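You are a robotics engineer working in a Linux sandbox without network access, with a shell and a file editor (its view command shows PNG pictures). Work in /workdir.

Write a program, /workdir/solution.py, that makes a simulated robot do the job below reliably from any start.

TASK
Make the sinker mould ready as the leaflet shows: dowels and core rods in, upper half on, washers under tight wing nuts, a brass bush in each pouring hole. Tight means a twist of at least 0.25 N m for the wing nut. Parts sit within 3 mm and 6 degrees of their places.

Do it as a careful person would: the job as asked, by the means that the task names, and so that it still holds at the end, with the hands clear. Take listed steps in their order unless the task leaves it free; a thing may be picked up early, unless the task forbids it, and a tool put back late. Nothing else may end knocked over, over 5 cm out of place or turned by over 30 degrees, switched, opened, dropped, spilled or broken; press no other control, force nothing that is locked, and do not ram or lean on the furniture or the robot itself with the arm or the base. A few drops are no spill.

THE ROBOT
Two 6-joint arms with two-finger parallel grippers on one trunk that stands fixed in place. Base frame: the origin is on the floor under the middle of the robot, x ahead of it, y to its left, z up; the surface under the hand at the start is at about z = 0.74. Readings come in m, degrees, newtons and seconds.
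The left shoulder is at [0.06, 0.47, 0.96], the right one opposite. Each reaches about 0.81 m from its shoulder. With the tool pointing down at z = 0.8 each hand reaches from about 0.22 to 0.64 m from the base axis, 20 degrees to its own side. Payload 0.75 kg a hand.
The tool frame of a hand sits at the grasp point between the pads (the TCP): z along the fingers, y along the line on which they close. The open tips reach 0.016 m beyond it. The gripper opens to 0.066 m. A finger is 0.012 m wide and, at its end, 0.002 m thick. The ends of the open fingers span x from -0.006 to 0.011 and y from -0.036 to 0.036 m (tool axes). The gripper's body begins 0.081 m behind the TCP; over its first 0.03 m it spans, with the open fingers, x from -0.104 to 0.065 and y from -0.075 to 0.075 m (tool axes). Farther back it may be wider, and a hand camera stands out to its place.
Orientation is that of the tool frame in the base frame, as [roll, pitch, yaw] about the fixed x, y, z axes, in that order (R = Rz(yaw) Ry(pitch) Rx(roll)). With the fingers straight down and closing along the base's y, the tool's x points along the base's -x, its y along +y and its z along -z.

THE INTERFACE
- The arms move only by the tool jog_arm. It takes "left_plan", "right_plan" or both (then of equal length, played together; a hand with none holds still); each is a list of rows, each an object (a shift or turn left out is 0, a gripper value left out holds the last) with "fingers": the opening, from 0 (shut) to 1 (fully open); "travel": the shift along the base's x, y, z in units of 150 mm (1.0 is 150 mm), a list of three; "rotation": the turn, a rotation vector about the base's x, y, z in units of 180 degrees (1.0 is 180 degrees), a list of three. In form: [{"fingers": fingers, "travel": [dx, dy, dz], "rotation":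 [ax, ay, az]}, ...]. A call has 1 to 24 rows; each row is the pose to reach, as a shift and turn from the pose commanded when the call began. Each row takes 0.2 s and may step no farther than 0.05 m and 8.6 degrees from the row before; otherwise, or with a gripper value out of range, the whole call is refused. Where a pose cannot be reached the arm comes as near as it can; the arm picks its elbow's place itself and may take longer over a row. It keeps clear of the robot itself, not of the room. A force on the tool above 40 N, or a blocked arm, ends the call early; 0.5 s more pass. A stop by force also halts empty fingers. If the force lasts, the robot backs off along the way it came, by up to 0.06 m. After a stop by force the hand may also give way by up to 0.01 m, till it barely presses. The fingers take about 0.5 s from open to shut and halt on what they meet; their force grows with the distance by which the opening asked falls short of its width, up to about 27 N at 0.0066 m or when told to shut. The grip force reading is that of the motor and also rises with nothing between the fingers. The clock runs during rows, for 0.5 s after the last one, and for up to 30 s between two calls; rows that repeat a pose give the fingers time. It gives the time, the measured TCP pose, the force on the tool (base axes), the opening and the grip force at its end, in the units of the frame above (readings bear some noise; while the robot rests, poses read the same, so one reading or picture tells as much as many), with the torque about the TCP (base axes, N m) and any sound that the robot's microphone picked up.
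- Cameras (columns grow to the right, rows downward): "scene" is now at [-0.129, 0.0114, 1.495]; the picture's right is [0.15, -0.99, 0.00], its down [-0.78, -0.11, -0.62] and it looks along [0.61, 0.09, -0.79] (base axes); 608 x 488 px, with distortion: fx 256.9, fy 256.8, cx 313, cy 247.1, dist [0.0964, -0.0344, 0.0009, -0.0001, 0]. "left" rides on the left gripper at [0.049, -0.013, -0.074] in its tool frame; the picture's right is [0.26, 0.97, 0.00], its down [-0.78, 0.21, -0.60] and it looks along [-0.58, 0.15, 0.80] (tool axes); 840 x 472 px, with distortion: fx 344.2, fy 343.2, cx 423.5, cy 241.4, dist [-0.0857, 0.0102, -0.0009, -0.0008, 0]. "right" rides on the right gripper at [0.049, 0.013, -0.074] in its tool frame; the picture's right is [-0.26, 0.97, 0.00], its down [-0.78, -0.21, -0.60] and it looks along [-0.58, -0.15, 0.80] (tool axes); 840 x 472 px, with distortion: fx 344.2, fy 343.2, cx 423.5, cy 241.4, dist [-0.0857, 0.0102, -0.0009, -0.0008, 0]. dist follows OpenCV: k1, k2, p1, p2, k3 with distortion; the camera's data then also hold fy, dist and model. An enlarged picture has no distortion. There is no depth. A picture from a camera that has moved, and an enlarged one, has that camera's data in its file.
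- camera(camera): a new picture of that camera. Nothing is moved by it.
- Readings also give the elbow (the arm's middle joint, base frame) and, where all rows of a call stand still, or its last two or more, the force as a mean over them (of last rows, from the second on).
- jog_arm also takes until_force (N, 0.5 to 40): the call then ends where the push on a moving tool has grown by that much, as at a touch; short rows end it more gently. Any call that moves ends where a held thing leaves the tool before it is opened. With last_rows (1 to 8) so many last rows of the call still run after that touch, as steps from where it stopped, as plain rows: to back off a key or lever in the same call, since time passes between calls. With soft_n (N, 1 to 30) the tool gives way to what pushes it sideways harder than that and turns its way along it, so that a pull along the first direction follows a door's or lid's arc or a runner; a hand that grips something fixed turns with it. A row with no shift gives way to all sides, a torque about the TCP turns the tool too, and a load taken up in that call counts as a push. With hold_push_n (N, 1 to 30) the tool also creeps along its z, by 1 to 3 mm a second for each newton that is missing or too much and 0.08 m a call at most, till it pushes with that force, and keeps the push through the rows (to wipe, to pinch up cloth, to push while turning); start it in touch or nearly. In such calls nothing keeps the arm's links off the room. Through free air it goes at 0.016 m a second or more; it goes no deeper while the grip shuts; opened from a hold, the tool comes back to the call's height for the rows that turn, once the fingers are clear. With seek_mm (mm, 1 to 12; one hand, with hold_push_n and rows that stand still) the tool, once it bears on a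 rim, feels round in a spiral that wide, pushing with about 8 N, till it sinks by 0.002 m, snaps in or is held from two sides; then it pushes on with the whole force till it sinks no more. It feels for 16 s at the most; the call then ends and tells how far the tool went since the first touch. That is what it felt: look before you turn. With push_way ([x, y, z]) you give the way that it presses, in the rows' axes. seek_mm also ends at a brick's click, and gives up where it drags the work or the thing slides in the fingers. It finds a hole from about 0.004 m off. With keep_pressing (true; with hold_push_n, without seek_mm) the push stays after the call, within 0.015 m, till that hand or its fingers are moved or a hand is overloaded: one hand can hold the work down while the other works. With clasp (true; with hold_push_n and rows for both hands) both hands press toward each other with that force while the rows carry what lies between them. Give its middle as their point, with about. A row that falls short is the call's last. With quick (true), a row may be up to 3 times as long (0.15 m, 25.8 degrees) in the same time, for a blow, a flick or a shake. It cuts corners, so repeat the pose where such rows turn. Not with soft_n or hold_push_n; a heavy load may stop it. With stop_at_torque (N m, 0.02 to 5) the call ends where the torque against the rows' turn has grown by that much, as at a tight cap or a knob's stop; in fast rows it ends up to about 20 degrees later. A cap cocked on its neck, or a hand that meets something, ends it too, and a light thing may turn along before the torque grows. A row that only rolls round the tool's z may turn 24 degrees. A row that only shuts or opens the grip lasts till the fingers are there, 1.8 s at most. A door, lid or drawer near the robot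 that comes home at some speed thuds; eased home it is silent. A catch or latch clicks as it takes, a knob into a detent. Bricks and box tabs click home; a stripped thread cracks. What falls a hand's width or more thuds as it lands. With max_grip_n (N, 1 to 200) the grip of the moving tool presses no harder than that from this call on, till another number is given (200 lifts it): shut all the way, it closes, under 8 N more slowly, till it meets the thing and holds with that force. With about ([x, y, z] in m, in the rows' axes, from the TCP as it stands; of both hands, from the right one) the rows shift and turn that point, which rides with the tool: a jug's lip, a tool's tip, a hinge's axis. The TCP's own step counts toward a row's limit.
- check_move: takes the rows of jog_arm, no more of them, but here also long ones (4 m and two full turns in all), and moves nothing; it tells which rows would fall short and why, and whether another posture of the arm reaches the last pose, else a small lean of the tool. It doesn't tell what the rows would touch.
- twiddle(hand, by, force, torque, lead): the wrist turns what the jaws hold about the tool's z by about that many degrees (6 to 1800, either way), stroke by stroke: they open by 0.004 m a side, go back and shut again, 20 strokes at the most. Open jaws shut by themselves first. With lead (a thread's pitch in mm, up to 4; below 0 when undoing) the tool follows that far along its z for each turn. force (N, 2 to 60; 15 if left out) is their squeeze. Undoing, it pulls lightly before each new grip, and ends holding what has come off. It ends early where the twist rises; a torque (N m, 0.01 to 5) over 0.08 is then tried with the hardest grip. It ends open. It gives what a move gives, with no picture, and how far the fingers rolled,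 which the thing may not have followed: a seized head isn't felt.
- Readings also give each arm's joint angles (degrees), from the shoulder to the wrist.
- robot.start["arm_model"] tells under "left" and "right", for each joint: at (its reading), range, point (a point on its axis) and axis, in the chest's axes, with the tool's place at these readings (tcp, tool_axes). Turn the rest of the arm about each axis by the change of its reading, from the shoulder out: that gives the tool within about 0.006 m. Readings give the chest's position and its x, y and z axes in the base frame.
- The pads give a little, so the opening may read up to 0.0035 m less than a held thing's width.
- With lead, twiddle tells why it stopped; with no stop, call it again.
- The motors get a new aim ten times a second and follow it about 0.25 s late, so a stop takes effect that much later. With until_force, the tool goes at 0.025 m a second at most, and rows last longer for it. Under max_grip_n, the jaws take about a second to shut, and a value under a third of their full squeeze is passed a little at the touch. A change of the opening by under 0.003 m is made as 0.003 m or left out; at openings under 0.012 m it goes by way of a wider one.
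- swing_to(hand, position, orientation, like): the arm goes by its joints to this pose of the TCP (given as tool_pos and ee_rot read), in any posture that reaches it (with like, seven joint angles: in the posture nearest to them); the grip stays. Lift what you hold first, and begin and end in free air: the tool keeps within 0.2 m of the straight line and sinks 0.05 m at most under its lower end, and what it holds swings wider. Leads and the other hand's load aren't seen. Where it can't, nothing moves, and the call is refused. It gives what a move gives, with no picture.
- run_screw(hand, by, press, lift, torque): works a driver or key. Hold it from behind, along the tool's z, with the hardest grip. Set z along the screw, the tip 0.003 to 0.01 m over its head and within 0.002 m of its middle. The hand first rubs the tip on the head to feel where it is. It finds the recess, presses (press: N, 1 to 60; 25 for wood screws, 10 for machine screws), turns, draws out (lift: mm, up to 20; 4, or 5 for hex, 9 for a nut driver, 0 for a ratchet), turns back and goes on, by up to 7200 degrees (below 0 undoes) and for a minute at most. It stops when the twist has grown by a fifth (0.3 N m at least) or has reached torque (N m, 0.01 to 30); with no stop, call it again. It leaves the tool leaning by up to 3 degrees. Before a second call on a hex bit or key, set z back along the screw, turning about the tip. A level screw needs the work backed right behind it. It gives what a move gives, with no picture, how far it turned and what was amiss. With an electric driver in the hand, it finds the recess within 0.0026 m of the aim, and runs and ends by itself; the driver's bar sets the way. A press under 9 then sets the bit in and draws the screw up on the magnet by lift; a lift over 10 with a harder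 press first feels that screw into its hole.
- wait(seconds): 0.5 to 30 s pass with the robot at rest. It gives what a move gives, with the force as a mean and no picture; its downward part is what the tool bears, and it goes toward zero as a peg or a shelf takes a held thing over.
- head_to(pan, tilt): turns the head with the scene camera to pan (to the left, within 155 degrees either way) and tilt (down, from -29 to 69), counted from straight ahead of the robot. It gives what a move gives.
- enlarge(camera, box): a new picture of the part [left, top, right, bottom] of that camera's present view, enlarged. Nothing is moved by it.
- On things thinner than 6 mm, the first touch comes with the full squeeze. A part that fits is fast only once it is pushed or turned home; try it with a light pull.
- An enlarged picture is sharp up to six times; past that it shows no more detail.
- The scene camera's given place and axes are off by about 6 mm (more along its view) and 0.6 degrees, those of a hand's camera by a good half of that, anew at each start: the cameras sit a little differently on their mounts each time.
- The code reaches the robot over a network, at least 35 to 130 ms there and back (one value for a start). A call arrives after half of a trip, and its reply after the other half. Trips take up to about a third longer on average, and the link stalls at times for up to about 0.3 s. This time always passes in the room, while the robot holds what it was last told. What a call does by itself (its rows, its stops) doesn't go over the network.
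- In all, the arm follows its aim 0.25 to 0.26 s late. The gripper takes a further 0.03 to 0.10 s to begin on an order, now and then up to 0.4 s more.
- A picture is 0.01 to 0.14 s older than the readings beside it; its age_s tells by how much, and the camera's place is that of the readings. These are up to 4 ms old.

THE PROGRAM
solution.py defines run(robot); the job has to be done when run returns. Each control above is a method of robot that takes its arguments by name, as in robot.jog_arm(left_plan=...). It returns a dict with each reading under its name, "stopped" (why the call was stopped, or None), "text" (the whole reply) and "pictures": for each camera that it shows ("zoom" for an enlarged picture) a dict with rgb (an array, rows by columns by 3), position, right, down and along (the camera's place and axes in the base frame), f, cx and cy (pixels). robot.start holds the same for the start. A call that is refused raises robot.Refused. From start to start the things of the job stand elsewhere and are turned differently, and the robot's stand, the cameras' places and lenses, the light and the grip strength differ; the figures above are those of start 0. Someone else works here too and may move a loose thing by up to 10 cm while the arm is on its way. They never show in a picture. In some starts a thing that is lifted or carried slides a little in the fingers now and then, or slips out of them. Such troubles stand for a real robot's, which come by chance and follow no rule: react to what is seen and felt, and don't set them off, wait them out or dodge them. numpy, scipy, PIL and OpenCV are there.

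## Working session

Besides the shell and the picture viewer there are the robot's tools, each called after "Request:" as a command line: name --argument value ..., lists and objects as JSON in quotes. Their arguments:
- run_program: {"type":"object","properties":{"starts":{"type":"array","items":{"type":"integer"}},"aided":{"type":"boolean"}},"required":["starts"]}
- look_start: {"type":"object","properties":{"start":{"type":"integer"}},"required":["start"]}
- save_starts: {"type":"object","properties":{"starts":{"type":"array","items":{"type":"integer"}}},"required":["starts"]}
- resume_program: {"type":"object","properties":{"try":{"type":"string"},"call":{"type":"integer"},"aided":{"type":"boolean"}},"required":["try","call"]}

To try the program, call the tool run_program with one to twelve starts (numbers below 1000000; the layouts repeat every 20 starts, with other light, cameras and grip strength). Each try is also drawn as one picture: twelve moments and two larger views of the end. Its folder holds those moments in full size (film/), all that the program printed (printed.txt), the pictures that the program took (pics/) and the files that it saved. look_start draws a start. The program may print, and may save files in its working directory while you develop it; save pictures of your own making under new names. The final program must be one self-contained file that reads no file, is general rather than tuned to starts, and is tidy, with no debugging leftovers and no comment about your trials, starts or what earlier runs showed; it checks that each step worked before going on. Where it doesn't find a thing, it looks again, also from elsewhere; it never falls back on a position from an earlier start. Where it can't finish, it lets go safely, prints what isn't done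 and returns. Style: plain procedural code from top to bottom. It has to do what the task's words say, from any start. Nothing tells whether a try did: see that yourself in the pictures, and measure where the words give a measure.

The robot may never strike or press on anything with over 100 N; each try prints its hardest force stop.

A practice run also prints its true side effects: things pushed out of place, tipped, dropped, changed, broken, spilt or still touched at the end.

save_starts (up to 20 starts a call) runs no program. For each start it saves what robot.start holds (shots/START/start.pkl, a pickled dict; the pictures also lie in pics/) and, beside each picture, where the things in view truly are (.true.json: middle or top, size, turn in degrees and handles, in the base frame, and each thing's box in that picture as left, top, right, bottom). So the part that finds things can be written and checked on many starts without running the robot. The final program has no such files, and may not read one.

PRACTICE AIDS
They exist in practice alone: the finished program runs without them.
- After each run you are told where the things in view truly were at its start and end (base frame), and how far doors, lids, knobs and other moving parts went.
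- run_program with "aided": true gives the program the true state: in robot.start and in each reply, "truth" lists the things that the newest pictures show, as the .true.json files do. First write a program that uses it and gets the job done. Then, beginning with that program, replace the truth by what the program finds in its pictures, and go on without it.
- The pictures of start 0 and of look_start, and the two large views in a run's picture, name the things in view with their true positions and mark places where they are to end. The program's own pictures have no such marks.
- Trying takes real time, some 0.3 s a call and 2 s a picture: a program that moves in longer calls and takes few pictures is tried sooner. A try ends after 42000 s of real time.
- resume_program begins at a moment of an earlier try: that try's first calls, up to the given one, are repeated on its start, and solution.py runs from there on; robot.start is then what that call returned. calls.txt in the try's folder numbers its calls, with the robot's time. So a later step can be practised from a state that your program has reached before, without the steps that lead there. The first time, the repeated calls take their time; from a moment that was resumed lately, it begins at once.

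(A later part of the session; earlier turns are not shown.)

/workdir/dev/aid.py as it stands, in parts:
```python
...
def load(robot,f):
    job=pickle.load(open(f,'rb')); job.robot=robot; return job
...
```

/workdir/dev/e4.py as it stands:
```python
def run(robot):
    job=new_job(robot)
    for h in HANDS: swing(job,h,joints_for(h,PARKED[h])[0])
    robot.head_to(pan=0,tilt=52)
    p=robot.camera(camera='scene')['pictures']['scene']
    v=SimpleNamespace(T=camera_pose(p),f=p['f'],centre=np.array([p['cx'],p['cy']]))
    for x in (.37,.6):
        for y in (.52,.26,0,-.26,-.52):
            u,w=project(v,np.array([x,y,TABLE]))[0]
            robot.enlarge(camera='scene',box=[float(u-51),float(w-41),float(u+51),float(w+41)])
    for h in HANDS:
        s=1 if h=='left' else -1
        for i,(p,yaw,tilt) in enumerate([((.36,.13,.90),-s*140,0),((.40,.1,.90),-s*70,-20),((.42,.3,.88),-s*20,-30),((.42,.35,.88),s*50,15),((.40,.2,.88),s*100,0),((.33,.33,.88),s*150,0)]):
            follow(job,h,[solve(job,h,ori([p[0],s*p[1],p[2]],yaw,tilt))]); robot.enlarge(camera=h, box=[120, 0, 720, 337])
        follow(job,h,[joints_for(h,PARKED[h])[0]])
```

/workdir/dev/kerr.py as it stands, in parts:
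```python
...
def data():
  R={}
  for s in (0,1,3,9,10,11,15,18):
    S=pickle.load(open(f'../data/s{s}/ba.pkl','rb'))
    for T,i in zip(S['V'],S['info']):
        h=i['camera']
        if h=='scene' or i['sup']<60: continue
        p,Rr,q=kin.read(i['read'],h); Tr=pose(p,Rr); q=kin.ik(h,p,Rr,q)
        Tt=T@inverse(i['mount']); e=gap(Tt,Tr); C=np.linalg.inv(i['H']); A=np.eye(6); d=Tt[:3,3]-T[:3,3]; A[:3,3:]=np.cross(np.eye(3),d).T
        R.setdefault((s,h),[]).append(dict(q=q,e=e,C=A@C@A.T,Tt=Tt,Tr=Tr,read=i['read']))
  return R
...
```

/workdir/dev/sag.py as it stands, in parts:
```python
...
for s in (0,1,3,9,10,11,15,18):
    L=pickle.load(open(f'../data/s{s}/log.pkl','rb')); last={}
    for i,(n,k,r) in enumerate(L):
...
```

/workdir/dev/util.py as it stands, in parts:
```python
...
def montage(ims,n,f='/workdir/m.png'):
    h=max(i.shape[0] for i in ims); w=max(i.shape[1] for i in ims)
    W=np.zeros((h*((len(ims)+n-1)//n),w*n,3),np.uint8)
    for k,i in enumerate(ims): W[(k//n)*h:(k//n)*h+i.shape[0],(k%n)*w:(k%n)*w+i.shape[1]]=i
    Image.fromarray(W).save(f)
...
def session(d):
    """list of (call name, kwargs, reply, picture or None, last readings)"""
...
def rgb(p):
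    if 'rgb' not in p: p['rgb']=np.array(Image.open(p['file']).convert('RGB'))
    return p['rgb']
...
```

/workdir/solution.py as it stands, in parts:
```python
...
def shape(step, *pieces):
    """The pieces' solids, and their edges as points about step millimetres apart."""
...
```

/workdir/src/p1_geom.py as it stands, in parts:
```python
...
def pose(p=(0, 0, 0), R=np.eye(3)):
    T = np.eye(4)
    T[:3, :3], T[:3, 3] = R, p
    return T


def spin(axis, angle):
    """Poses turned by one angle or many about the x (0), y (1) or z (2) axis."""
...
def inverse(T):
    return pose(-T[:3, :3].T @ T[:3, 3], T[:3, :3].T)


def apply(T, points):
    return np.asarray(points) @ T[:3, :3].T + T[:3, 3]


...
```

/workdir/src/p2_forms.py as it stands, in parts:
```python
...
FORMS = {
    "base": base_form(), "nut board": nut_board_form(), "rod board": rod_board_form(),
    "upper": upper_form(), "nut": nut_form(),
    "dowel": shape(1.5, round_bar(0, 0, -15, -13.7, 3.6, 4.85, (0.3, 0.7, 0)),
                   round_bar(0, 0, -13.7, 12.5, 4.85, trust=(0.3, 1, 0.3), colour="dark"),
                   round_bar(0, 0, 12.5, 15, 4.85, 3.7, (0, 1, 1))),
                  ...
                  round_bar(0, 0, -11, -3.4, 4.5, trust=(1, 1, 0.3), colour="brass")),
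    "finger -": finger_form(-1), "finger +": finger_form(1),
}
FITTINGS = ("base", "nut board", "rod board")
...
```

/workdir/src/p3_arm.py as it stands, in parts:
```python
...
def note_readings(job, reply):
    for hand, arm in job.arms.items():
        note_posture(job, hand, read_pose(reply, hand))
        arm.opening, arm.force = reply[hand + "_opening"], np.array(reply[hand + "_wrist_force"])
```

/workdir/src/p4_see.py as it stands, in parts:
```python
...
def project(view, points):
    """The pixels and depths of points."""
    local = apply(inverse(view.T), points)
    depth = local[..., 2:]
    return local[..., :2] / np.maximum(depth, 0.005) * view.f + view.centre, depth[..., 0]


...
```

Request:
run_program --starts '[22,24,25,26,27,28,32,33,34,36,37,39]' --aided true

```text
start 22: the program ran to its end; ended at 21 s after 24 calls; force stops 0; side effects: none; picture: runs/014_start22/film.png
truly, at the start (base frame, m): sinker mould base middle [0.462, 0.137, 0.77], turned 39.0 degrees; core rod middle [0.521, 0.541, 0.758], turned 91.0 degrees; brass sprue bush middle [0.435, 0.594, 0.751], turned -56.0 degrees; core rod middle [0.448, 0.463, 0.758], turned -90.0 degrees; brass sprue bush middle [0.521, 0.498, 0.763], turned -88.0 degrees; core rod middle [0.448, 0.417, 0.758], turned -90.0 degrees; brass sprue bush middle [0.559, 0.418, 0.765], turned -90.0 degrees; core rod middle [0.449, 0.371, 0.758], turned -90.0 degrees; brass sprue bush middle [0.527, 0.331, 0.763], turned 7.0 degrees; core rod middle [0.449, 0.325, 0.758], turned -90.0 degrees; brass sprue bush middle [0.6, 0.542, 0.763], turned -67.0 degrees; upper mould half middle [0.555, -0.175, 0.76], turned -90.0 degrees; steel dowel middle [0.368, -0.205, 0.755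], turned -1.0 degrees; thick washer middle [0.425, -0.085, 0.761], turned -90.0 degrees; steel dowel middle [0.492, -0.115, 0.767], turned 84.0 degrees; thick washer middle [0.425, -0.145, 0.761], turned -90.0 degrees
truly, at the end (base frame, m): sinker mould base middle [0.462, 0.137, 0.77], turned 39.0 degrees; core rod middle [0.521, 0.541, 0.758], turned 91.0 degrees; brass sprue bush middle [0.435, 0.594, 0.751], turned -56.0 degrees; core rod middle [0.448, 0.463, 0.758], turned -90.0 degrees; brass sprue bush middle [0.521, 0.498, 0.763], turned -88.0 degrees; core rod middle [0.448, 0.417, 0.758], turned -90.0 degrees; brass sprue bush middle [0.559, 0.418, 0.765], turned -90.0 degrees; core rod middle [0.449, 0.371, 0.758], turned -90.0 degrees; brass sprue bush middle [0.527, 0.331, 0.763], turned 7.0 degrees; core rod middle [0.449, 0.325, 0.758], turned -90.0 degrees; brass sprue bush middle [0.6, 0.542, 0.763], turned -67.0 degrees; upper mould half middle [0.555, -0.175, 0.76], turned -90.0 degrees; steel dowel middle [0.368, -0.205, 0.755], turned -1.0 degrees; thick washer middle [0.425, -0.085, 0.761], turned -90.0 degrees; steel dowel middle [0.492, -0.115, 0.767], turned 84.0 degrees; thick washer middle [0.425, -0.145, 0.761], turned -90.0 degrees

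start 24: the program ran to its end; ended at 21 s after 24 calls; force stops 0; side effects: none; picture: runs/014_start24/film.png
truly, at the start (base frame, m): sinker mould base middle [0.52, -0.041, 0.77], turned 16.0 degrees; core rod middle [0.636, 0.389, 0.758], turned -122.0 degrees; brass sprue bush middle [0.529, 0.424, 0.751], turned 6.0 degrees; core rod middle [0.485, 0.31, 0.758], turned -85.0 degrees; brass sprue bush middle [0.571, 0.315, 0.763], turned 63.0 degrees; core rod middle [0.489, 0.264, 0.758], turned -85.0 degrees; brass sprue bush middle [0.599, 0.274, 0.765], turned -85.0 degrees; core rod middle [0.493, 0.218, 0.758], turned -85.0 degrees; brass sprue bush middle [0.479, 0.423, 0.751], turned -177.0 degrees; core rod middle [0.412, 0.139, 0.746], turned 28.0 degrees; brass sprue bush middle [0.398, 0.395, 0.751], turned 146.0 degrees; upper mould half middle [0.604, -0.338, 0.76], turned -93.0 degrees; steel dowel middle [0.654, -0.393, 0.755], turned -107.0 degrees; thick washer middle [0.479, -0.241, 0.761], turned -93.0 degrees; steel dowel middle [0.431, -0.422, 0.767], turned -80.0 degrees; thick washer middle [0.476, -0.301, 0.761], turned -93.0 degrees
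truly, at the end (base frame, m): sinker mould base middle [0.52, -0.041, 0.77], turned 16.0 degrees; core rod middle [0.636, 0.389, 0.758], turned -122.0 degrees; brass sprue bush middle [0.529, 0.424, 0.751], turned 6.0 degrees; core rod middle [0.485, 0.31, 0.758], turned -85.0 degrees; brass sprue bush middle [0.571, 0.315, 0.763], turned 63.0 degrees; core rod middle [0.489, 0.264, 0.758], turned -85.0 degrees; brass sprue bush middle [0.599, 0.274, 0.765], turned -85.0 degrees; core rod middle [0.493, 0.218, 0.758], turned -85.0 degrees; brass sprue bush middle [0.479, 0.423, 0.751], turned -177.0 degrees; core rod middle [0.412, 0.139, 0.746], turned 28.0 degrees; brass sprue bush middle [0.398, 0.395, 0.751], turned 146.0 degrees; upper mould half middle [0.604, -0.338, 0.76], turned -93.0 degrees; steel dowel middle [0.654, -0.393, 0.755], turned -107.0 degrees; thick washer middle [0.479, -0.241, 0.761], turned -93.0 degrees; steel dowel middle [0.431, -0.422, 0.767], turned -80.0 degrees; thick washer middle [0.476, -0.301, 0.761], turned -93.0 degrees

start 25: the program ran to its end; ended at 20 s after 24 calls; force stops 0; side effects: none; picture: runs/014_start25/film.png
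truly, at the start (base frame, m): sinker mould base middle [0.567, 0.062, 0.77], turned 97.0 degrees; core rod middle [0.615, 0.532, 0.751], turned 5.0 degrees; brass sprue bush middle [0.605, 0.457, 0.765], turned -90.0 degrees; core rod middle [0.508, 0.419, 0.758], turned -78.0 degrees; brass sprue bush middle [0.404, 0.496, 0.751], turned -103.0 degrees; core rod middle [0.494, 0.365, 0.758], turned -90.0 degrees; brass sprue bush middle [0.605, 0.365, 0.765], turned -90.0 degrees; core rod middle [0.494, 0.319, 0.758], turned -90.0 degrees; brass sprue bush middle [0.605, 0.319, 0.765], turned -90.0 degrees; core rod middle [0.459, 0.25, 0.758], turned -78.0 degrees; brass sprue bush middle [0.566, 0.272, 0.763], turned -109.0 degrees; upper mould half middle [0.601, -0.261, 0.76], turned 97.0 degrees; steel dowel middle [0.409, -0.201, 0.755], turned 84.0 degrees; thick washer middle [0.475, -0.135, 0.761], turned -90.0 degrees; steel dowel middle [0.411, -0.242, 0.755], turned -142.0 degrees; thick washer middle [0.475, -0.195, 0.761], turned -90.0 degrees
truly, at the end (base frame, m): sinker mould base middle [0.567, 0.062, 0.77], turned 97.0 degrees; core rod middle [0.615, 0.532, 0.751], turned 5.0 degrees; brass sprue bush middle [0.605, 0.457, 0.765], turned -90.0 degrees; core rod middle [0.508, 0.419, 0.758], turned -78.0 degrees; brass sprue bush middle [0.404, 0.496, 0.751], turned -103.0 degrees; core rod middle [0.494, 0.365, 0.758], turned -90.0 degrees; brass sprue bush middle [0.605, 0.365, 0.765], turned -90.0 degrees; core rod middle [0.494, 0.319, 0.758], turned -90.0 degrees; brass sprue bush middle [0.605, 0.319, 0.765], turned -90.0 degrees; core rod middle [0.459, 0.25, 0.758], turned -78.0 degrees; brass sprue bush middle [0.566, 0.272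, 0.763], turned -109.0 degrees; upper mould half middle [0.601, -0.261, 0.76], turned 97.0 degrees; steel dowel middle [0.409, -0.201, 0.755], turned 84.0 degrees; thick washer middle [0.475, -0.135, 0.761], turned -90.0 degrees; steel dowel middle [0.411, -0.242, 0.755], turned -142.0 degrees; thick washer middle [0.475, -0.195, 0.761], turned -90.0 degrees

start 26: the program ran to its end; ended at 20 s after 24 calls; force stops 0; side effects: none; picture: runs/014_start26/film.png
truly, at the start (base frame, m): sinker mould base middle [0.483, 0.085, 0.77], turned 17.0 degrees; core rod middle [0.513, 0.533, 0.75], turned -16.0 degrees; brass sprue bush middle [0.531, 0.451, 0.763], turned 167.0 degrees; core rod middle [0.444, 0.411, 0.758], turned -90.0 degrees; brass sprue bush middle [0.515, 0.271, 0.763], turned 27.0 degrees; core rod middle [0.444, 0.365, 0.758], turned -90.0 degrees; brass sprue bush middle [0.555, 0.365, 0.765], turned -90.0 degrees; core rod middle [0.444, 0.319, 0.758], turned -90.0 degrees; brass sprue bush middle [0.616, 0.483, 0.751], turned -79.0 degrees; core rod middle [0.388, 0.259, 0.764], turned -53.0 degrees; brass sprue bush middle [0.352, 0.454, 0.751], turned 83.0 degrees; upper mould half middle [0.555, -0.225, 0.76], turned -90.0 degrees; steel dowel middle [0.366, -0.281, 0.755], turned -79.0 degrees; thick washer middle [0.425, -0.135, 0.761], turned -90.0 degrees; steel dowel middle [0.422, -0.329, 0.767], turned -3.0 degrees; thick washer middle [0.425, -0.195, 0.761], turned -90.0 degrees
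truly, at the end (base frame, m): sinker mould base middle [0.483, 0.085, 0.77], turned 17.0 degrees; core rod middle [0.513, 0.533, 0.75], turned -16.0 degrees; brass sprue bush middle [0.531, 0.451, 0.763], turned 167.0 degrees; core rod middle [0.444, 0.411, 0.758], turned -90.0 degrees; brass sprue bush middle [0.515, 0.271, 0.763], turned 27.0 degrees; core rod middle [0.444, 0.365, 0.758], turned -90.0 degrees; brass sprue bush middle [0.555, 0.365, 0.765], turned -90.0 degrees; core rod middle [0.444, 0.319, 0.758], turned -90.0 degrees; brass sprue bush middle [0.616, 0.483, 0.751], turned -79.0 degrees; core rod middle [0.388, 0.259, 0.764], turned -53.0 degrees; brass sprue bush middle [0.352, 0.454, 0.751], turned 83.0 degrees; upper mould half middle [0.555, -0.225, 0.76], turned -90.0 degrees; steel dowel middle [0.366, -0.281, 0.755], turned -79.0 degrees; thick washer middle [0.425, -0.135, 0.761], turned -90.0 degrees; steel dowel middle [0.422, -0.329, 0.767], turned -3.0 degrees; thick washer middle [0.425, -0.195, 0.761], turned -90.0 degrees

start 27: the program ran to its end; ended at 22 s after 24 calls; force stops 0; side effects: none; picture: runs/014_start27/film.png
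truly, at the start (base frame, m): sinker mould base middle [0.508, 0.013, 0.77], turned 12.0 degrees; core rod middle [0.444, 0.457, 0.758], turned -90.0 degrees; brass sprue bush middle [0.461, 0.415, 0.763], turned -159.0 degrees; core rod middle [0.36, 0.388, 0.746], turned 18.0 degrees; brass sprue bush middle [0.598, 0.459, 0.763], turned -165.0 degrees; core rod middle [0.444, 0.365, 0.758], turned -90.0 degrees; brass sprue bush middle [0.555, 0.365, 0.765], turned -90.0 degrees; core rod middle [0.444, 0.319, 0.758], turned -90.0 degrees; brass sprue bush middle [0.555, 0.319, 0.765], turned -90.0 degrees; core rod middle [0.389, 0.196, 0.751], turned -179.0 degrees; brass sprue bush middle [0.555, 0.273, 0.765], turned -90.0 degrees; upper mould half middle [0.555, -0.225, 0.76], turned -90.0 degrees; steel dowel middle [0.358, -0.307, 0.755], turned 67.0 degrees; thick washer middle [0.425, -0.135, 0.761], turned -90.0 degrees; steel dowel middle [0.445, -0.241, 0.767], turned 33.0 degrees; thick washer middle [0.425, -0.195, 0.761], turned -90.0 degrees
truly, at the end (base frame, m): sinker mould base middle [0.508, 0.013, 0.77], turned 12.0 degrees; core rod middle [0.444, 0.457, 0.758], turned -90.0 degrees; brass sprue bush middle [0.461, 0.415, 0.763], turned -159.0 degrees; core rod middle [0.36, 0.388, 0.746], turned 18.0 degrees; brass sprue bush middle [0.598, 0.459, 0.763], turned -165.0 degrees; core rod middle [0.444, 0.365, 0.758], turned -90.0 degrees; brass sprue bush middle [0.555, 0.365, 0.765], turned -90.0 degrees; core rod middle [0.444, 0.319, 0.758], turned -90.0 degrees; brass sprue bush middle [0.555, 0.319, 0.765], turned -90.0 degrees; core rod middle [0.389, 0.196, 0.751], turned -179.0 degrees; brass sprue bush middle [0.555,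 0.273, 0.765], turned -90.0 degrees; upper mould half middle [0.555, -0.225, 0.76], turned -90.0 degrees; steel dowel middle [0.358, -0.307, 0.755], turned 67.0 degrees; thick washer middle [0.425, -0.135, 0.761], turned -90.0 degrees; steel dowel middle [0.445, -0.241, 0.767], turned 33.0 degrees; thick washer middle [0.425, -0.195, 0.761], turned -90.0 degrees

start 28: the program ran to its end; ended at 21 s after 24 calls; force stops 0; side effects: none; picture: runs/014_start28/film.png
truly, at the start (base frame, m): sinker mould base middle [0.384, -0.027, 0.77], turned -130.0 degrees; core rod middle [0.394, 0.357, 0.758], turned -90.0 degrees; brass sprue bush middle [0.317, 0.318, 0.751], turned 134.0 degrees; core rod middle [0.394, 0.311, 0.758], turned -90.0 degrees; brass sprue bush middle [0.505, 0.311, 0.765], turned -90.0 degrees; core rod middle [0.394, 0.265, 0.758], turned -90.0 degrees; brass sprue bush middle [0.505, 0.265, 0.765], turned -90.0 degrees; core rod middle [0.394, 0.219, 0.758], turned -90.0 degrees; brass sprue bush middle [0.469, 0.215, 0.763], turned 93.0 degrees; core rod middle [0.449, 0.419, 0.751], turned 48.0 degrees; brass sprue bush middle [0.466, 0.306, 0.763], turned 82.0 degrees; upper mould half middle [0.505, -0.325, 0.76], turned -90.0 degrees; steel dowel middle [0.405, -0.42, 0.767], turned 70.0 degrees; thick washer middle [0.375, -0.235, 0.761], turned -90.0 degrees; steel dowel middle [0.303, -0.311, 0.755], turned -137.0 degrees; thick washer middle [0.375, -0.295, 0.761], turned -90.0 degrees
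truly, at the end (base frame, m): sinker mould base middle [0.384, -0.027, 0.77], turned -130.0 degrees; core rod middle [0.394, 0.357, 0.758], turned -90.0 degrees; brass sprue bush middle [0.317, 0.318, 0.751], turned 134.0 degrees; core rod middle [0.394, 0.311, 0.758], turned -90.0 degrees; brass sprue bush middle [0.505, 0.311, 0.765], turned -90.0 degrees; core rod middle [0.394, 0.265, 0.758], turned -90.0 degrees; brass sprue bush middle [0.505, 0.265, 0.765], turned -90.0 degrees; core rod middle [0.394, 0.219, 0.758], turned -90.0 degrees; brass sprue bush middle [0.469, 0.215, 0.763], turned 93.0 degrees; core rod middle [0.449, 0.419, 0.751], turned 48.0 degrees; brass sprue bush middle [0.466, 0.306, 0.763], turned 82.0 degrees; upper mould half middle [0.505, -0.325, 0.76], turned -90.0 degrees; steel dowel middle [0.405, -0.42, 0.767], turned 70.0 degrees; thick washer middle [0.375, -0.235, 0.761], turned -90.0 degrees; steel dowel middle [0.303, -0.311, 0.755], turned -137.0 degrees; thick washer middle [0.375, -0.295, 0.761], turned -90.0 degrees

start 32: the program ran to its end; ended at 20 s after 24 calls; force stops 0; side effects: none; picture: runs/014_start32/film.png
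truly, at the start (base frame, m): sinker mould base middle [0.449, -0.074, 0.77], turned -10.0 degrees; core rod middle [0.454, 0.391, 0.758], turned -37.0 degrees; brass sprue bush middle [0.562, 0.138, 0.763], turned -175.0 degrees; core rod middle [0.355, 0.382, 0.746], turned 152.0 degrees; brass sprue bush middle [0.63, 0.365, 0.751], turned -89.0 degrees; core rod middle [0.444, 0.265, 0.758], turned -90.0 degrees; brass sprue bush middle [0.555, 0.265, 0.765], turned -90.0 degrees; core rod middle [0.444, 0.219, 0.758], turned -90.0 degrees; brass sprue bush middle [0.423, 0.302, 0.763], turned 148.0 degrees; core rod middle [0.444, 0.173, 0.758], turned -90.0 degrees; brass sprue bush middle [0.529, 0.175, 0.763], turned -172.0 degrees; upper mould half middle [0.561, -0.325, 0.76], turned -90.0 degrees; steel dowel middle [0.416, -0.408, 0.767], turned -28.0 degrees; thick washer middle [0.431, -0.235, 0.761], turned -90.0 degrees; steel dowel middle [0.366, -0.346, 0.755], turned -84.0 degrees; thick washer middle [0.431, -0.295, 0.761], turned -90.0 degrees
truly, at the end (base frame, m): sinker mould base middle [0.449, -0.074, 0.77], turned -10.0 degrees; core rod middle [0.454, 0.391, 0.758], turned -37.0 degrees; brass sprue bush middle [0.562, 0.138, 0.763], turned -175.0 degrees; core rod middle [0.355, 0.382, 0.746], turned 152.0 degrees; core rod middle [0.444, 0.265, 0.758], turned -90.0 degrees; brass sprue bush middle [0.555, 0.265, 0.765], turned -90.0 degrees; core rod middle [0.444, 0.219, 0.758], turned -90.0 degrees; brass sprue bush middle [0.423, 0.302, 0.763], turned 148.0 degrees; core rod middle [0.444, 0.173, 0.758], turned -90.0 degrees; brass sprue bush middle [0.529, 0.175, 0.763], turned -172.0 degrees; upper mould half middle [0.561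, -0.325, 0.76], turned -90.0 degrees; steel dowel middle [0.416, -0.408, 0.767], turned -28.0 degrees; thick washer middle [0.431, -0.235, 0.761], turned -90.0 degrees; steel dowel middle [0.366, -0.346, 0.755], turned -84.0 degrees; thick washer middle [0.431, -0.295, 0.761], turned -90.0 degrees; wing nut middle [0.354, -0.409, 0.748], turned -45.0 degrees

start 33: the program ran to its end; ended at 21 s after 24 calls; force stops 0; side effects: none; picture: runs/014_start33/film.png
truly, at the start (base frame, m): sinker mould base middle [0.488, -0.031, 0.77], turned -35.0 degrees; core rod middle [0.45, 0.36, 0.758], turned -88.0 degrees; brass sprue bush middle [0.482, 0.444, 0.751], turned -21.0 degrees; core rod middle [0.452, 0.314, 0.758], turned -88.0 degrees; brass sprue bush middle [0.634, 0.393, 0.751], turned 91.0 degrees; core rod middle [0.453, 0.268, 0.758], turned -88.0 degrees; brass sprue bush middle [0.564, 0.272, 0.765], turned -88.0 degrees; core rod middle [0.455, 0.222, 0.758], turned -88.0 degrees; brass sprue bush middle [0.565, 0.226, 0.765], turned -88.0 degrees; core rod middle [0.418, 0.177, 0.758], turned -65.0 degrees; brass sprue bush middle [0.523, 0.192, 0.763], turned 168.0 degrees; upper mould half middle [0.555, -0.325, 0.76], turned -90.0 degrees; thick washer middle [0.425, -0.235, 0.761], turned -90.0 degrees; steel dowel middle [0.355, -0.39, 0.755], turned -4.0 degrees; thick washer middle [0.425, -0.295, 0.761], turned -90.0 degrees; wing nut middle [0.383, -0.298, 0.76], turned -77.0 degrees
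truly, at the end (base frame, m): sinker mould base middle [0.488, -0.031, 0.77], turned -35.0 degrees; core rod middle [0.45, 0.36, 0.758], turned -88.0 degrees; brass sprue bush middle [0.482, 0.444, 0.751], turned -21.0 degrees; core rod middle [0.452, 0.314, 0.758], turned -88.0 degrees; brass sprue bush middle [0.634, 0.393, 0.751], turned 91.0 degrees; core rod middle [0.453, 0.268, 0.758], turned -88.0 degrees; brass sprue bush middle [0.564, 0.272, 0.765], turned -88.0 degrees; core rod middle [0.455, 0.222, 0.758], turned -88.0 degrees; brass sprue bush middle [0.565, 0.226, 0.765], turned -88.0 degrees; core rod middle [0.418, 0.177, 0.758], turned -65.0 degrees; brass sprue bush middle [0.523, 0.192, 0.763], turned 168.0 degrees; upper mould half middle [0.555, -0.325, 0.76], turned -90.0 degrees; steel dowel middle [0.474, -0.421, 0.767], turned -73.0 degrees; thick washer middle [0.425, -0.235, 0.761], turned -90.0 degrees; steel dowel middle [0.355, -0.39, 0.755], turned -4.0 degrees; thick washer middle [0.425, -0.295, 0.761], turned -90.0 degrees

start 34: the program ran to its end; ended at 21 s after 24 calls; force stops 0; side effects: none; picture: runs/014_start34/film.png
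truly, at the start (base frame, m): sinker mould base middle [0.463, -0.018, 0.77], turned 86.0 degrees; core rod middle [0.413, 0.368, 0.758], turned -139.0 degrees; brass sprue bush middle [0.517, 0.323, 0.763], turned 58.0 degrees; core rod middle [0.523, 0.43, 0.751], turned -7.0 degrees; brass sprue bush middle [0.368, 0.128, 0.751], turned 143.0 degrees; core rod middle [0.444, 0.265, 0.758], turned -90.0 degrees; brass sprue bush middle [0.555, 0.265, 0.765], turned -90.0 degrees; core rod middle [0.444, 0.219, 0.758], turned -90.0 degrees; brass sprue bush middle [0.555, 0.219, 0.765], turned -90.0 degrees; core rod middle [0.444, 0.173, 0.758], turned -90.0 degrees; brass sprue bush middle [0.593, 0.42, 0.751], turned 0.0 degrees; upper mould half middle [0.555, -0.325, 0.76], turned -90.0 degrees; steel dowel middle [0.496, -0.314, 0.767], turned -9.0 degrees; thick washer middle [0.425, -0.235, 0.761], turned -90.0 degrees; steel dowel middle [0.474, -0.417, 0.767], turned 94.0 degrees; thick washer middle [0.425, -0.295, 0.761], turned -90.0 degrees
truly, at the end (base frame, m): sinker mould base middle [0.463, -0.018, 0.77], turned 86.0 degrees; core rod middle [0.413, 0.368, 0.758], turned -139.0 degrees; brass sprue bush middle [0.517, 0.323, 0.763], turned 58.0 degrees; core rod middle [0.523, 0.43, 0.751], turned -7.0 degrees; brass sprue bush middle [0.368, 0.128, 0.751], turned 143.0 degrees; core rod middle [0.444, 0.265, 0.758], turned -90.0 degrees; brass sprue bush middle [0.555, 0.265, 0.765], turned -90.0 degrees; core rod middle [0.444, 0.219, 0.758], turned -90.0 degrees; brass sprue bush middle [0.555, 0.219, 0.765], turned -90.0 degrees; core rod middle [0.444, 0.173, 0.758], turned -90.0 degrees; brass sprue bush middle [0.593, 0.42, 0.751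], turned 0.0 degrees; upper mould half middle [0.555, -0.325, 0.76], turned -90.0 degrees; thick washer middle [0.425, -0.235, 0.761], turned -90.0 degrees; steel dowel middle [0.474, -0.417, 0.767], turned 94.0 degrees; thick washer middle [0.425, -0.295, 0.761], turned -90.0 degrees; wing nut middle [0.347, -0.317, 0.748], turned -48.0 degrees

start 36: the program ran to its end; ended at 20 s after 24 calls; force stops 0; side effects: none; picture: runs/014_start36/film.png
truly, at the start (base frame, m): sinker mould base middle [0.531, 0.017, 0.77], turned -68.0 degrees; core rod middle [0.67, 0.426, 0.746], turned -104.0 degrees; brass sprue bush middle [0.458, 0.407, 0.763], turned 138.0 degrees; core rod middle [0.536, 0.472, 0.746], turned -9.0 degrees; brass sprue bush middle [0.419, 0.346, 0.752], turned 168.0 degrees; core rod middle [0.494, 0.315, 0.758], turned -90.0 degrees; brass sprue bush middle [0.605, 0.315, 0.765], turned -90.0 degrees; core rod middle [0.494, 0.269, 0.758], turned -90.0 degrees; brass sprue bush middle [0.416, 0.242, 0.751], turned 11.0 degrees; core rod middle [0.531, 0.22, 0.758], turned -96.0 degrees; brass sprue bush middle [0.605, 0.223, 0.765], turned -90.0 degrees; upper mould half middle [0.609, -0.284, 0.76], turned -90.0 degrees; steel dowel middle [0.417, -0.293, 0.745], turned 91.0 degrees; thick washer middle [0.479, -0.193, 0.761], turned -90.0 degrees; steel dowel middle [0.471, -0.379, 0.767], turned -124.0 degrees; thick washer middle [0.479, -0.253, 0.761], turned -90.0 degrees
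truly, at the end (base frame, m): sinker mould base middle [0.531, 0.017, 0.77], turned -68.0 degrees; core rod middle [0.67, 0.426, 0.746], turned -104.0 degrees; brass sprue bush middle [0.458, 0.407, 0.763], turned 138.0 degrees; core rod middle [0.536, 0.472, 0.746], turned -9.0 degrees; brass sprue bush middle [0.419, 0.346, 0.752], turned 168.0 degrees; core rod middle [0.494, 0.315, 0.758], turned -90.0 degrees; brass sprue bush middle [0.605, 0.315, 0.765], turned -90.0 degrees; core rod middle [0.494, 0.269, 0.758], turned -90.0 degrees; brass sprue bush middle [0.416, 0.242, 0.751], turned 11.0 degrees; core rod middle [0.531, 0.22, 0.758], turned -96.0 degrees; brass sprue bush middle [0.605, 0.223, 0.765], turned -90.0 degrees; upper mould half middle [0.609, -0.284, 0.76], turned -90.0 degrees; steel dowel middle [0.417, -0.293, 0.745], turned 91.0 degrees; thick washer middle [0.479, -0.193, 0.761], turned -90.0 degrees; steel dowel middle [0.471, -0.379, 0.767], turned -124.0 degrees; thick washer middle [0.479, -0.253, 0.761], turned -90.0 degrees

start 37: the program ran to its end; ended at 22 s after 24 calls; force stops 0; side effects: none; picture: runs/014_start37/film.png
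truly, at the start (base frame, m): sinker mould base middle [0.453, -0.012, 0.77], turned 147.0 degrees; core rod middle [0.394, 0.407, 0.758], turned -90.0 degrees; brass sprue bush middle [0.301, 0.381, 0.751], turned -88.0 degrees; core rod middle [0.557, 0.457, 0.746], turned -87.0 degrees; brass sprue bush middle [0.369, 0.444, 0.763], turned 136.0 degrees; core rod middle [0.394, 0.315, 0.758], turned -90.0 degrees; brass sprue bush middle [0.505, 0.315, 0.765], turned -90.0 degrees; core rod middle [0.394, 0.269, 0.758], turned -90.0 degrees; brass sprue bush middle [0.471, 0.43, 0.763], turned 160.0 degrees; core rod middle [0.394, 0.223, 0.758], turned -90.0 degrees; brass sprue bush middle [0.42, 0.364, 0.763], turned -106.0 degrees; upper mould half middle [0.505, -0.275, 0.76], turned -90.0 degrees; steel dowel middle [0.417, -0.368, 0.767], turned 51.0 degrees; thick washer middle [0.375, -0.185, 0.761], turned -90.0 degrees; steel dowel middle [0.434, -0.221, 0.767], turned -83.0 degrees; thick washer middle [0.375, -0.245, 0.761], turned -90.0 degrees
truly, at the end (base frame, m): sinker mould base middle [0.453, -0.012, 0.77], turned 147.0 degrees; core rod middle [0.394, 0.407, 0.758], turned -90.0 degrees; brass sprue bush middle [0.301, 0.381, 0.751], turned -88.0 degrees; core rod middle [0.557, 0.457, 0.746], turned -87.0 degrees; brass sprue bush middle [0.369, 0.444, 0.763], turned 136.0 degrees; core rod middle [0.394, 0.315, 0.758], turned -90.0 degrees; brass sprue bush middle [0.505, 0.315, 0.765], turned -90.0 degrees; core rod middle [0.394, 0.269, 0.758], turned -90.0 degrees; brass sprue bush middle [0.471, 0.43, 0.763], turned 160.0 degrees; core rod middle [0.394, 0.223, 0.758], turned -90.0 degrees; brass sprue bush middle [0.42,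 0.364, 0.763], turned -106.0 degrees; upper mould half middle [0.505, -0.275, 0.76], turned -90.0 degrees; steel dowel middle [0.417, -0.368, 0.767], turned 51.0 degrees; thick washer middle [0.375, -0.185, 0.761], turned -90.0 degrees; steel dowel middle [0.434, -0.221, 0.767], turned -83.0 degrees; thick washer middle [0.375, -0.245, 0.761], turned -90.0 degrees

start 39: the program ran to its end; ended at 21 s after 24 calls; force stops 0; side effects: none; picture: runs/014_start39/film.png
truly, at the start (base frame, m): sinker mould base middle [0.44, -0.011, 0.77], turned 164.0 degrees; core rod middle [0.425, 0.384, 0.758], turned -46.0 degrees; brass sprue bush middle [0.316, 0.296, 0.751], turned 35.0 degrees; core rod middle [0.356, 0.352, 0.758], turned -175.0 degrees; brass sprue bush middle [0.573, 0.369, 0.751], turned -90.0 degrees; core rod middle [0.394, 0.265, 0.758], turned -90.0 degrees; brass sprue bush middle [0.505, 0.265, 0.765], turned -90.0 degrees; core rod middle [0.394, 0.219, 0.758], turned -90.0 degrees; brass sprue bush middle [0.475, 0.195, 0.763], turned 43.0 degrees; core rod middle [0.352, 0.168, 0.758], turned -127.0 degrees; brass sprue bush middle [0.509, 0.112, 0.751], turned -173.0 degrees; upper mould half middle [0.53, -0.392, 0.76], turned 91.0 degrees; steel dowel middle [0.395, -0.412, 0.767], turned 112.0 degrees; thick washer middle [0.381, -0.245, 0.761], turned -89.0 degrees; steel dowel middle [0.307, -0.288, 0.755], turned -175.0 degrees; thick washer middle [0.381, -0.305, 0.761], turned -89.0 degrees
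truly, at the end (base frame, m): sinker mould base middle [0.44, -0.011, 0.77], turned 164.0 degrees; core rod middle [0.425, 0.384, 0.758], turned -46.0 degrees; brass sprue bush middle [0.316, 0.296, 0.751], turned 35.0 degrees; core rod middle [0.356, 0.352, 0.758], turned -175.0 degrees; brass sprue bush middle [0.573, 0.369, 0.751], turned -90.0 degrees; core rod middle [0.394, 0.265, 0.758], turned -90.0 degrees; brass sprue bush middle [0.505, 0.265, 0.765], turned -90.0 degrees; core rod middle [0.394, 0.219, 0.758], turned -90.0 degrees; brass sprue bush middle [0.475, 0.195, 0.763], turned 43.0 degrees; core rod middle [0.352, 0.168, 0.758], turned -127.0 degrees; brass sprue bush middle [0.509, 0.112, 0.751], turned -173.0 degrees; upper mould half middle [0.53, -0.392, 0.76], turned 91.0 degrees; steel dowel middle [0.395, -0.412, 0.767], turned 112.0 degrees; thick washer middle [0.381, -0.245, 0.761], turned -89.0 degrees; steel dowel middle [0.307, -0.288, 0.755], turned -175.0 degrees; thick washer middle [0.381, -0.305, 0.761], turned -89.0 degrees
```

```bash
cd /workdir; for s in 22 24 25 26 27 28 32 33 34 36 37 39; do mkdir -p data/s$s; cp -r runs/014_start$s/pics runs/014_start$s/log.pkl data/s$s/; done
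cat > dev/col.py <<'E'
import sys,pickle; sys.path.insert(0,'/workdir'); sys.path.insert(0,'/workdir/dev')
from solution import *
from util import session,rgb,montage
def stitch(tiles):
    f=tiles[0]['f']; 
    lo=np.min([-np.array([t['cx'],t['cy']])/t['f'] for t in tiles],0); hi=np.max([(np.array(t['rgb'].shape[1::-1])-[t['cx'],t['cy']])/t['f'] for t in tiles],0)
    size=((hi-lo)*f).astype(int); c=-lo*f; out=np.zeros((size[1],size[0],3),np.uint8)
    for t in tiles:
        k=f/t['f']; cv2.warpAffine(t['rgb'],np.array([[k,0,c[0]-k*t['cx']],[0,k,c[1]-k*t['cy']]]),tuple(size),out,cv2.INTER_LINEAR,cv2.BORDER_TRANSPARENT)
    return dict(tiles[0],rgb=out,cx=c[0],cy=c[1])
def scene(s):
    P,L=session(f'/workdir/data/s{s}'); t=[p for p in P if p['zoom'] and p['cam']=='scene']
    for p in t: rgb(p)
    return stitch(t),P,L
if __name__=='__main__':
    montage([scene(s)[0]['rgb'][150:720,350:2050] for s in (24,33)],1)
E
cd dev; python3 col.py
```

```text
(no output)
```

View /workdir/m.png

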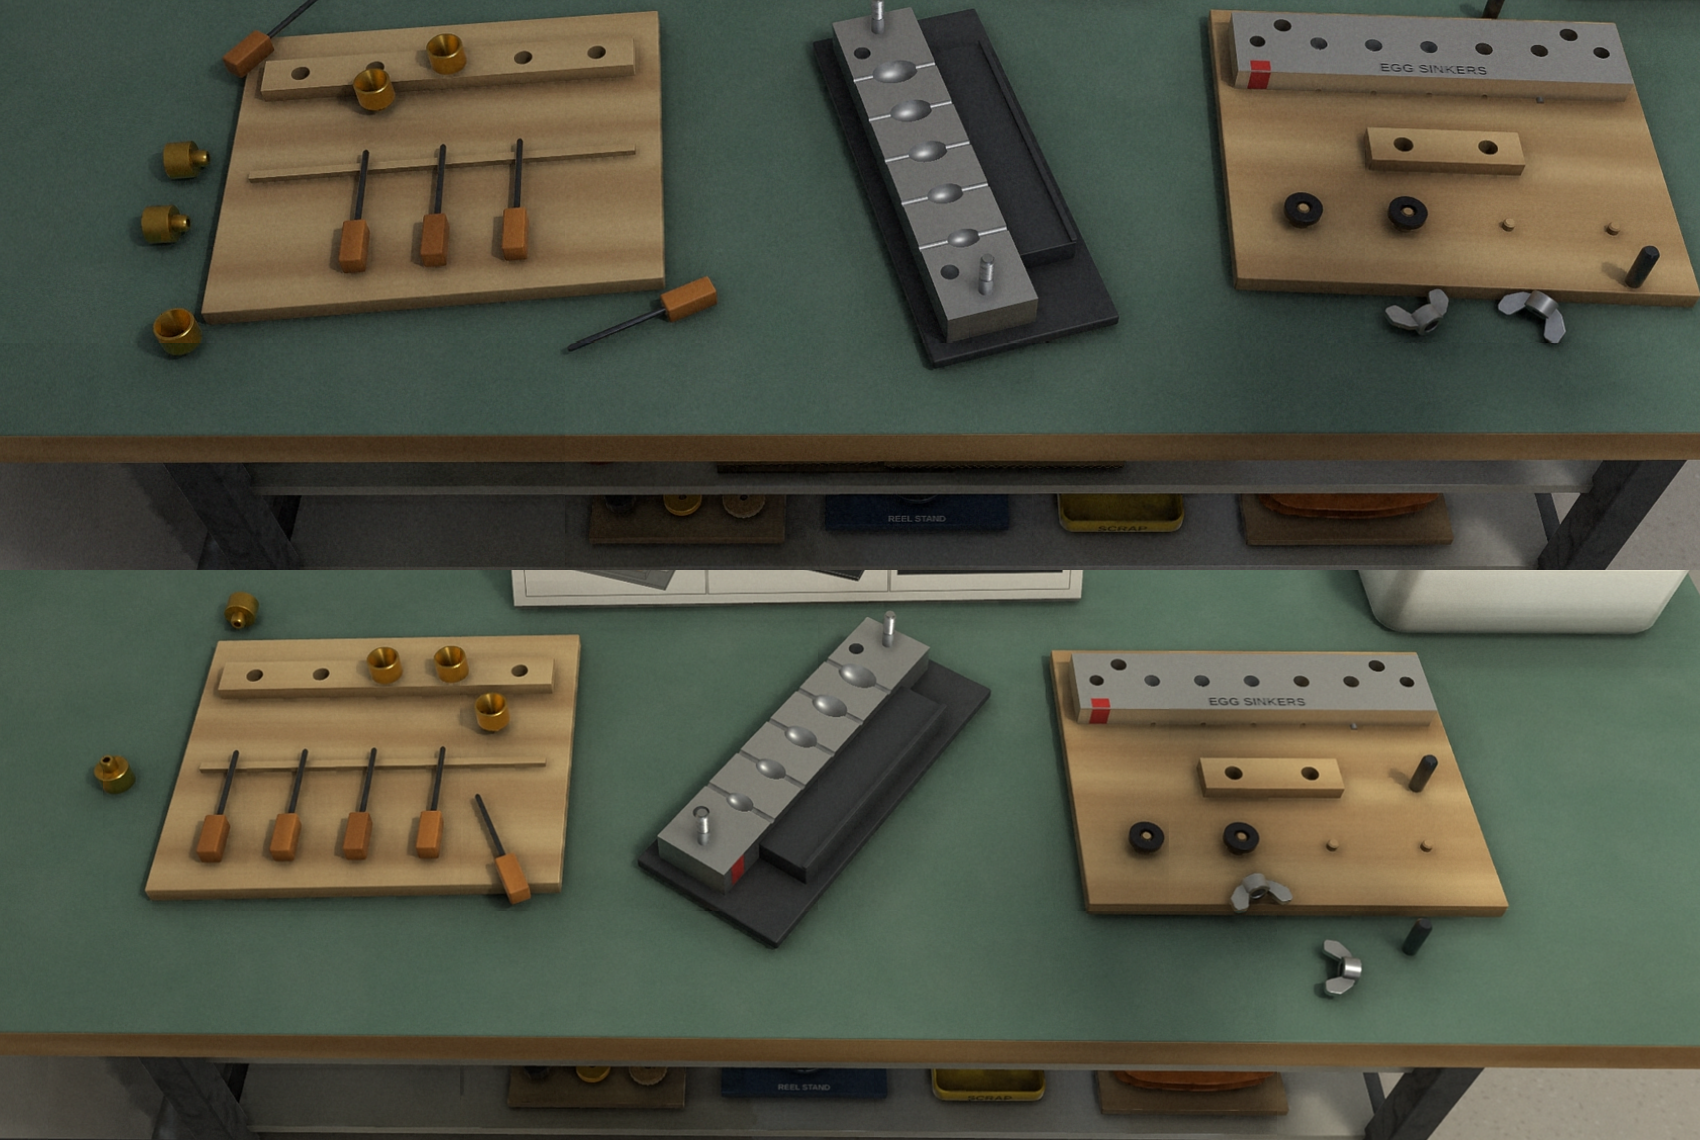

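```bash
cd /workdir/dev; cat > col2.py <<'E'
from col import *
import matplotlib; matplotlib.use('Agg'); import matplotlib.pyplot as plt
def paint(view,items):
    lab=np.zeros(view.size[::-1],np.uint8)
    for form,T,f in items:
        for s in sorted(form.solids,key=lambda s:s['corners'][:,2].max() if form.radius>.1 else -np.linalg.norm(apply(T,s['middle'])-view.T[:3,3])):
            px,d=project(view,apply(T,s['corners']))
            if d.min()<.02: 
                continue
            cv2.fillConvexPoly(lab,cv2.convexHull((px*16).astype(np.int32)),f(s),shift=4)
    return lab
CL=['bench','none','wood','orange','brass','dark','light','nut']
D={k:[] for k in CL}; DS={}
for s in (0,1,3,9,10,11,15,18):
    P,L=session(f'../data/s{s}'); P=[p for p in P if p['zoom']]; S=pickle.load(open(f'../data/s{s}/ba.pkl','rb')); ref={}; rows=[]
    for p,T,inf in zip(P,S['V'],S['info']):
        if inf['sup']<.5*inf['tot'] or inf['tot']<20: continue
        v=SimpleNamespace(T=T,f=p['f'],centre=np.array([p['cx'],p['cy']]),size=np.array(rgb(p).shape[1::-1]))
        it=sorted(zip(S['kinds'],S['B']),key=lambda kb:(kb[0] not in FITTINGS,-np.linalg.norm(kb[1][:3,3]-T[:3,3])))
        items=[(FORMS[k],B@(spin(0,-np.pi/2) if k=='rod' and abs(B[2,2])>.7 else np.eye(4)),lambda s:CL.index(s['colour'] or 'none')) for k,B in it]
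        if p['cam']!='scene':
            tool=T@inverse(inf['mount']); items+=[(FORMS[k],tool@pose([0,g*(p['read'][p['cam']+'_opening']/2+e),0]),lambda s:1) for k,g in(('finger -',-1),('finger +',1)) for e in (-.003,.003)]
        lab=paint(v,items); im=cv2.GaussianBlur(rgb(p).astype(np.float32),(0,0),.9)
        green=(im[...,1]>1.12*im[...,0])&(im[...,1]>1.02*im[...,2])&(lab==0)
        if green.mean()<.03: continue
        b=np.median(im[green],0); ref.setdefault(p['cam'],[]).append(b)
        for i,k in enumerate(CL):
            m=cv2.erode((lab==i).astype(np.uint8),np.ones((5,5)))>0
            if k=='bench': m&=cv2.dilate(green.astype(np.uint8),np.ones((9,9)))>0
            x=im[m]
            if len(x): rows.append((k,p['cam'],x[np.random.permutation(len(x))[:150]]))
    for c,b in ref.items(): print(s,c,np.median(b,0).round(),np.std(np.log(b),0).round(2),end=' | ')
    print()
    for k,c,x in rows: D[k].append(np.c_[np.log((x+4)/(np.median(ref[c],0)+4)),np.full(len(x),c=='scene')])
pickle.dump(D,open('/tmp/col.pkl','wb'))
fig,ax=plt.subplots(2,2,figsize=(13,10))
for k,c in zip(CL,['g',None,'tan','r','gold','k','c',None]):
    if not c: continue
    X=np.vstack(D[k])
    for j in (0,1):
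        x=X[X[:,3]==1-j]; x=x[np.random.permutation(len(x))[:1500]]
        ax[j,0].scatter(x[:,0]-x[:,1],x[:,2]-x[:,1],s=1.5,c=c); ax[j,1].scatter(x[:,0]-x[:,1],x[:,1],s=1.5,c=c)
plt.tight_layout(); plt.savefig('../m.png',dpi=80)
E
python3 col2.py
```

```text
Traceback (most recent call last):
  File "/workdir/dev/col2.py", line 2, in <module>
    import matplotlib; matplotlib.use('Agg'); import matplotlib.pyplot as plt
    ^^^^^^^^^^^^^^^^^
ModuleNotFoundError: No module named 'matplotlib'
```

```bash
cd /workdir/dev; sed -i '/matplotlib/d; /^fig,ax/,$d' col2.py; cat >> col2.py <<'E'
W=np.full((800,1200,3),255,np.uint8)
for k,c in zip(CL,[(0,160,0),None,(190,150,110),(255,0,0),(230,200,0),(0,0,0),(0,180,255),None]):
    if not c: continue
    X=np.vstack(D[k])
    for j in (0,1):
        x=X[X[:,3]==1-j]; x=x[np.random.permutation(len(x))[:1500]]
        for r,g,b,_ in x:
            cv2.circle(W,(int(80+(r-g)*300),int(400*j+80-(b-g)*180)),1,c,-1); cv2.circle(W,(int(680+(r-g)*300),int(400*j+140-g*120)),1,c,-1)
for j in (0,1):
    for a in np.arange(0,1.6,.5):
        for b in np.arange(-1.5,.1,.5): cv2.drawMarker(W,(int(80+a*300),int(400*j+80-b*180)),(255,0,255),0,8)
        for b in np.arange(-2,1.1,1): cv2.drawMarker(W,(int(680+a*300),int(400*j+140-b*120)),(255,0,255),0,8)
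montage([W],1)
E
python3 col2.py
```

```text
0 scene [ 85. 108.  99.] [0.09 0.09 0.09] | 0 left [75. 93. 82.] [0.06 0.06 0.06] | 0 right [78. 94. 83.] [0.11 0.11 0.11] | 
1 scene [ 91. 105.  91.] [0.09 0.09 0.1 ] | 1 left [82. 98. 84.] [0.06 0.06 0.06] | 1 right [ 92. 108.  93.] [0.17 0.17 0.17] | 
3 scene [ 93. 112.  98.] [0.08 0.08 0.08] | 3 left [85. 98. 83.] [0.09 0.09 0.09] | 3 right [81. 99. 86.] [0.13 0.13 0.13] | 
9 scene [ 91. 108.  93.] [0.09 0.09 0.09] | 9 left [70. 81. 66.] [0.07 0.06 0.06] | 9 right [70. 84. 72.] [0.15 0.14 0.14] | 
10 scene [76. 94. 82.] [0.09 0.09 0.09] | 10 left [67. 82. 72.] [0.07 0.06 0.06] | 10 right [66. 85. 77.] [0.12 0.12 0.12] | 
11 scene [64. 79. 71.] [0.11 0.11 0.11] | 11 left [72. 83. 73.] [0.1  0.09 0.1 ] | 11 right [72. 90. 82.] [0.13 0.13 0.13] | 
15 scene [74. 90. 81.] [0.09 0.09 0.08] | 15 left [63. 77. 66.] [0.07 0.07 0.07] | 15 right [64. 83. 78.] [0.15 0.14 0.14] | 
18 scene [75. 91. 76.] [0.1  0.09 0.09] | 18 left [78. 91. 73.] [0.07 0.07 0.07] | 18 right [79. 93. 78.] [0.12 0.11 0.11] | 
```

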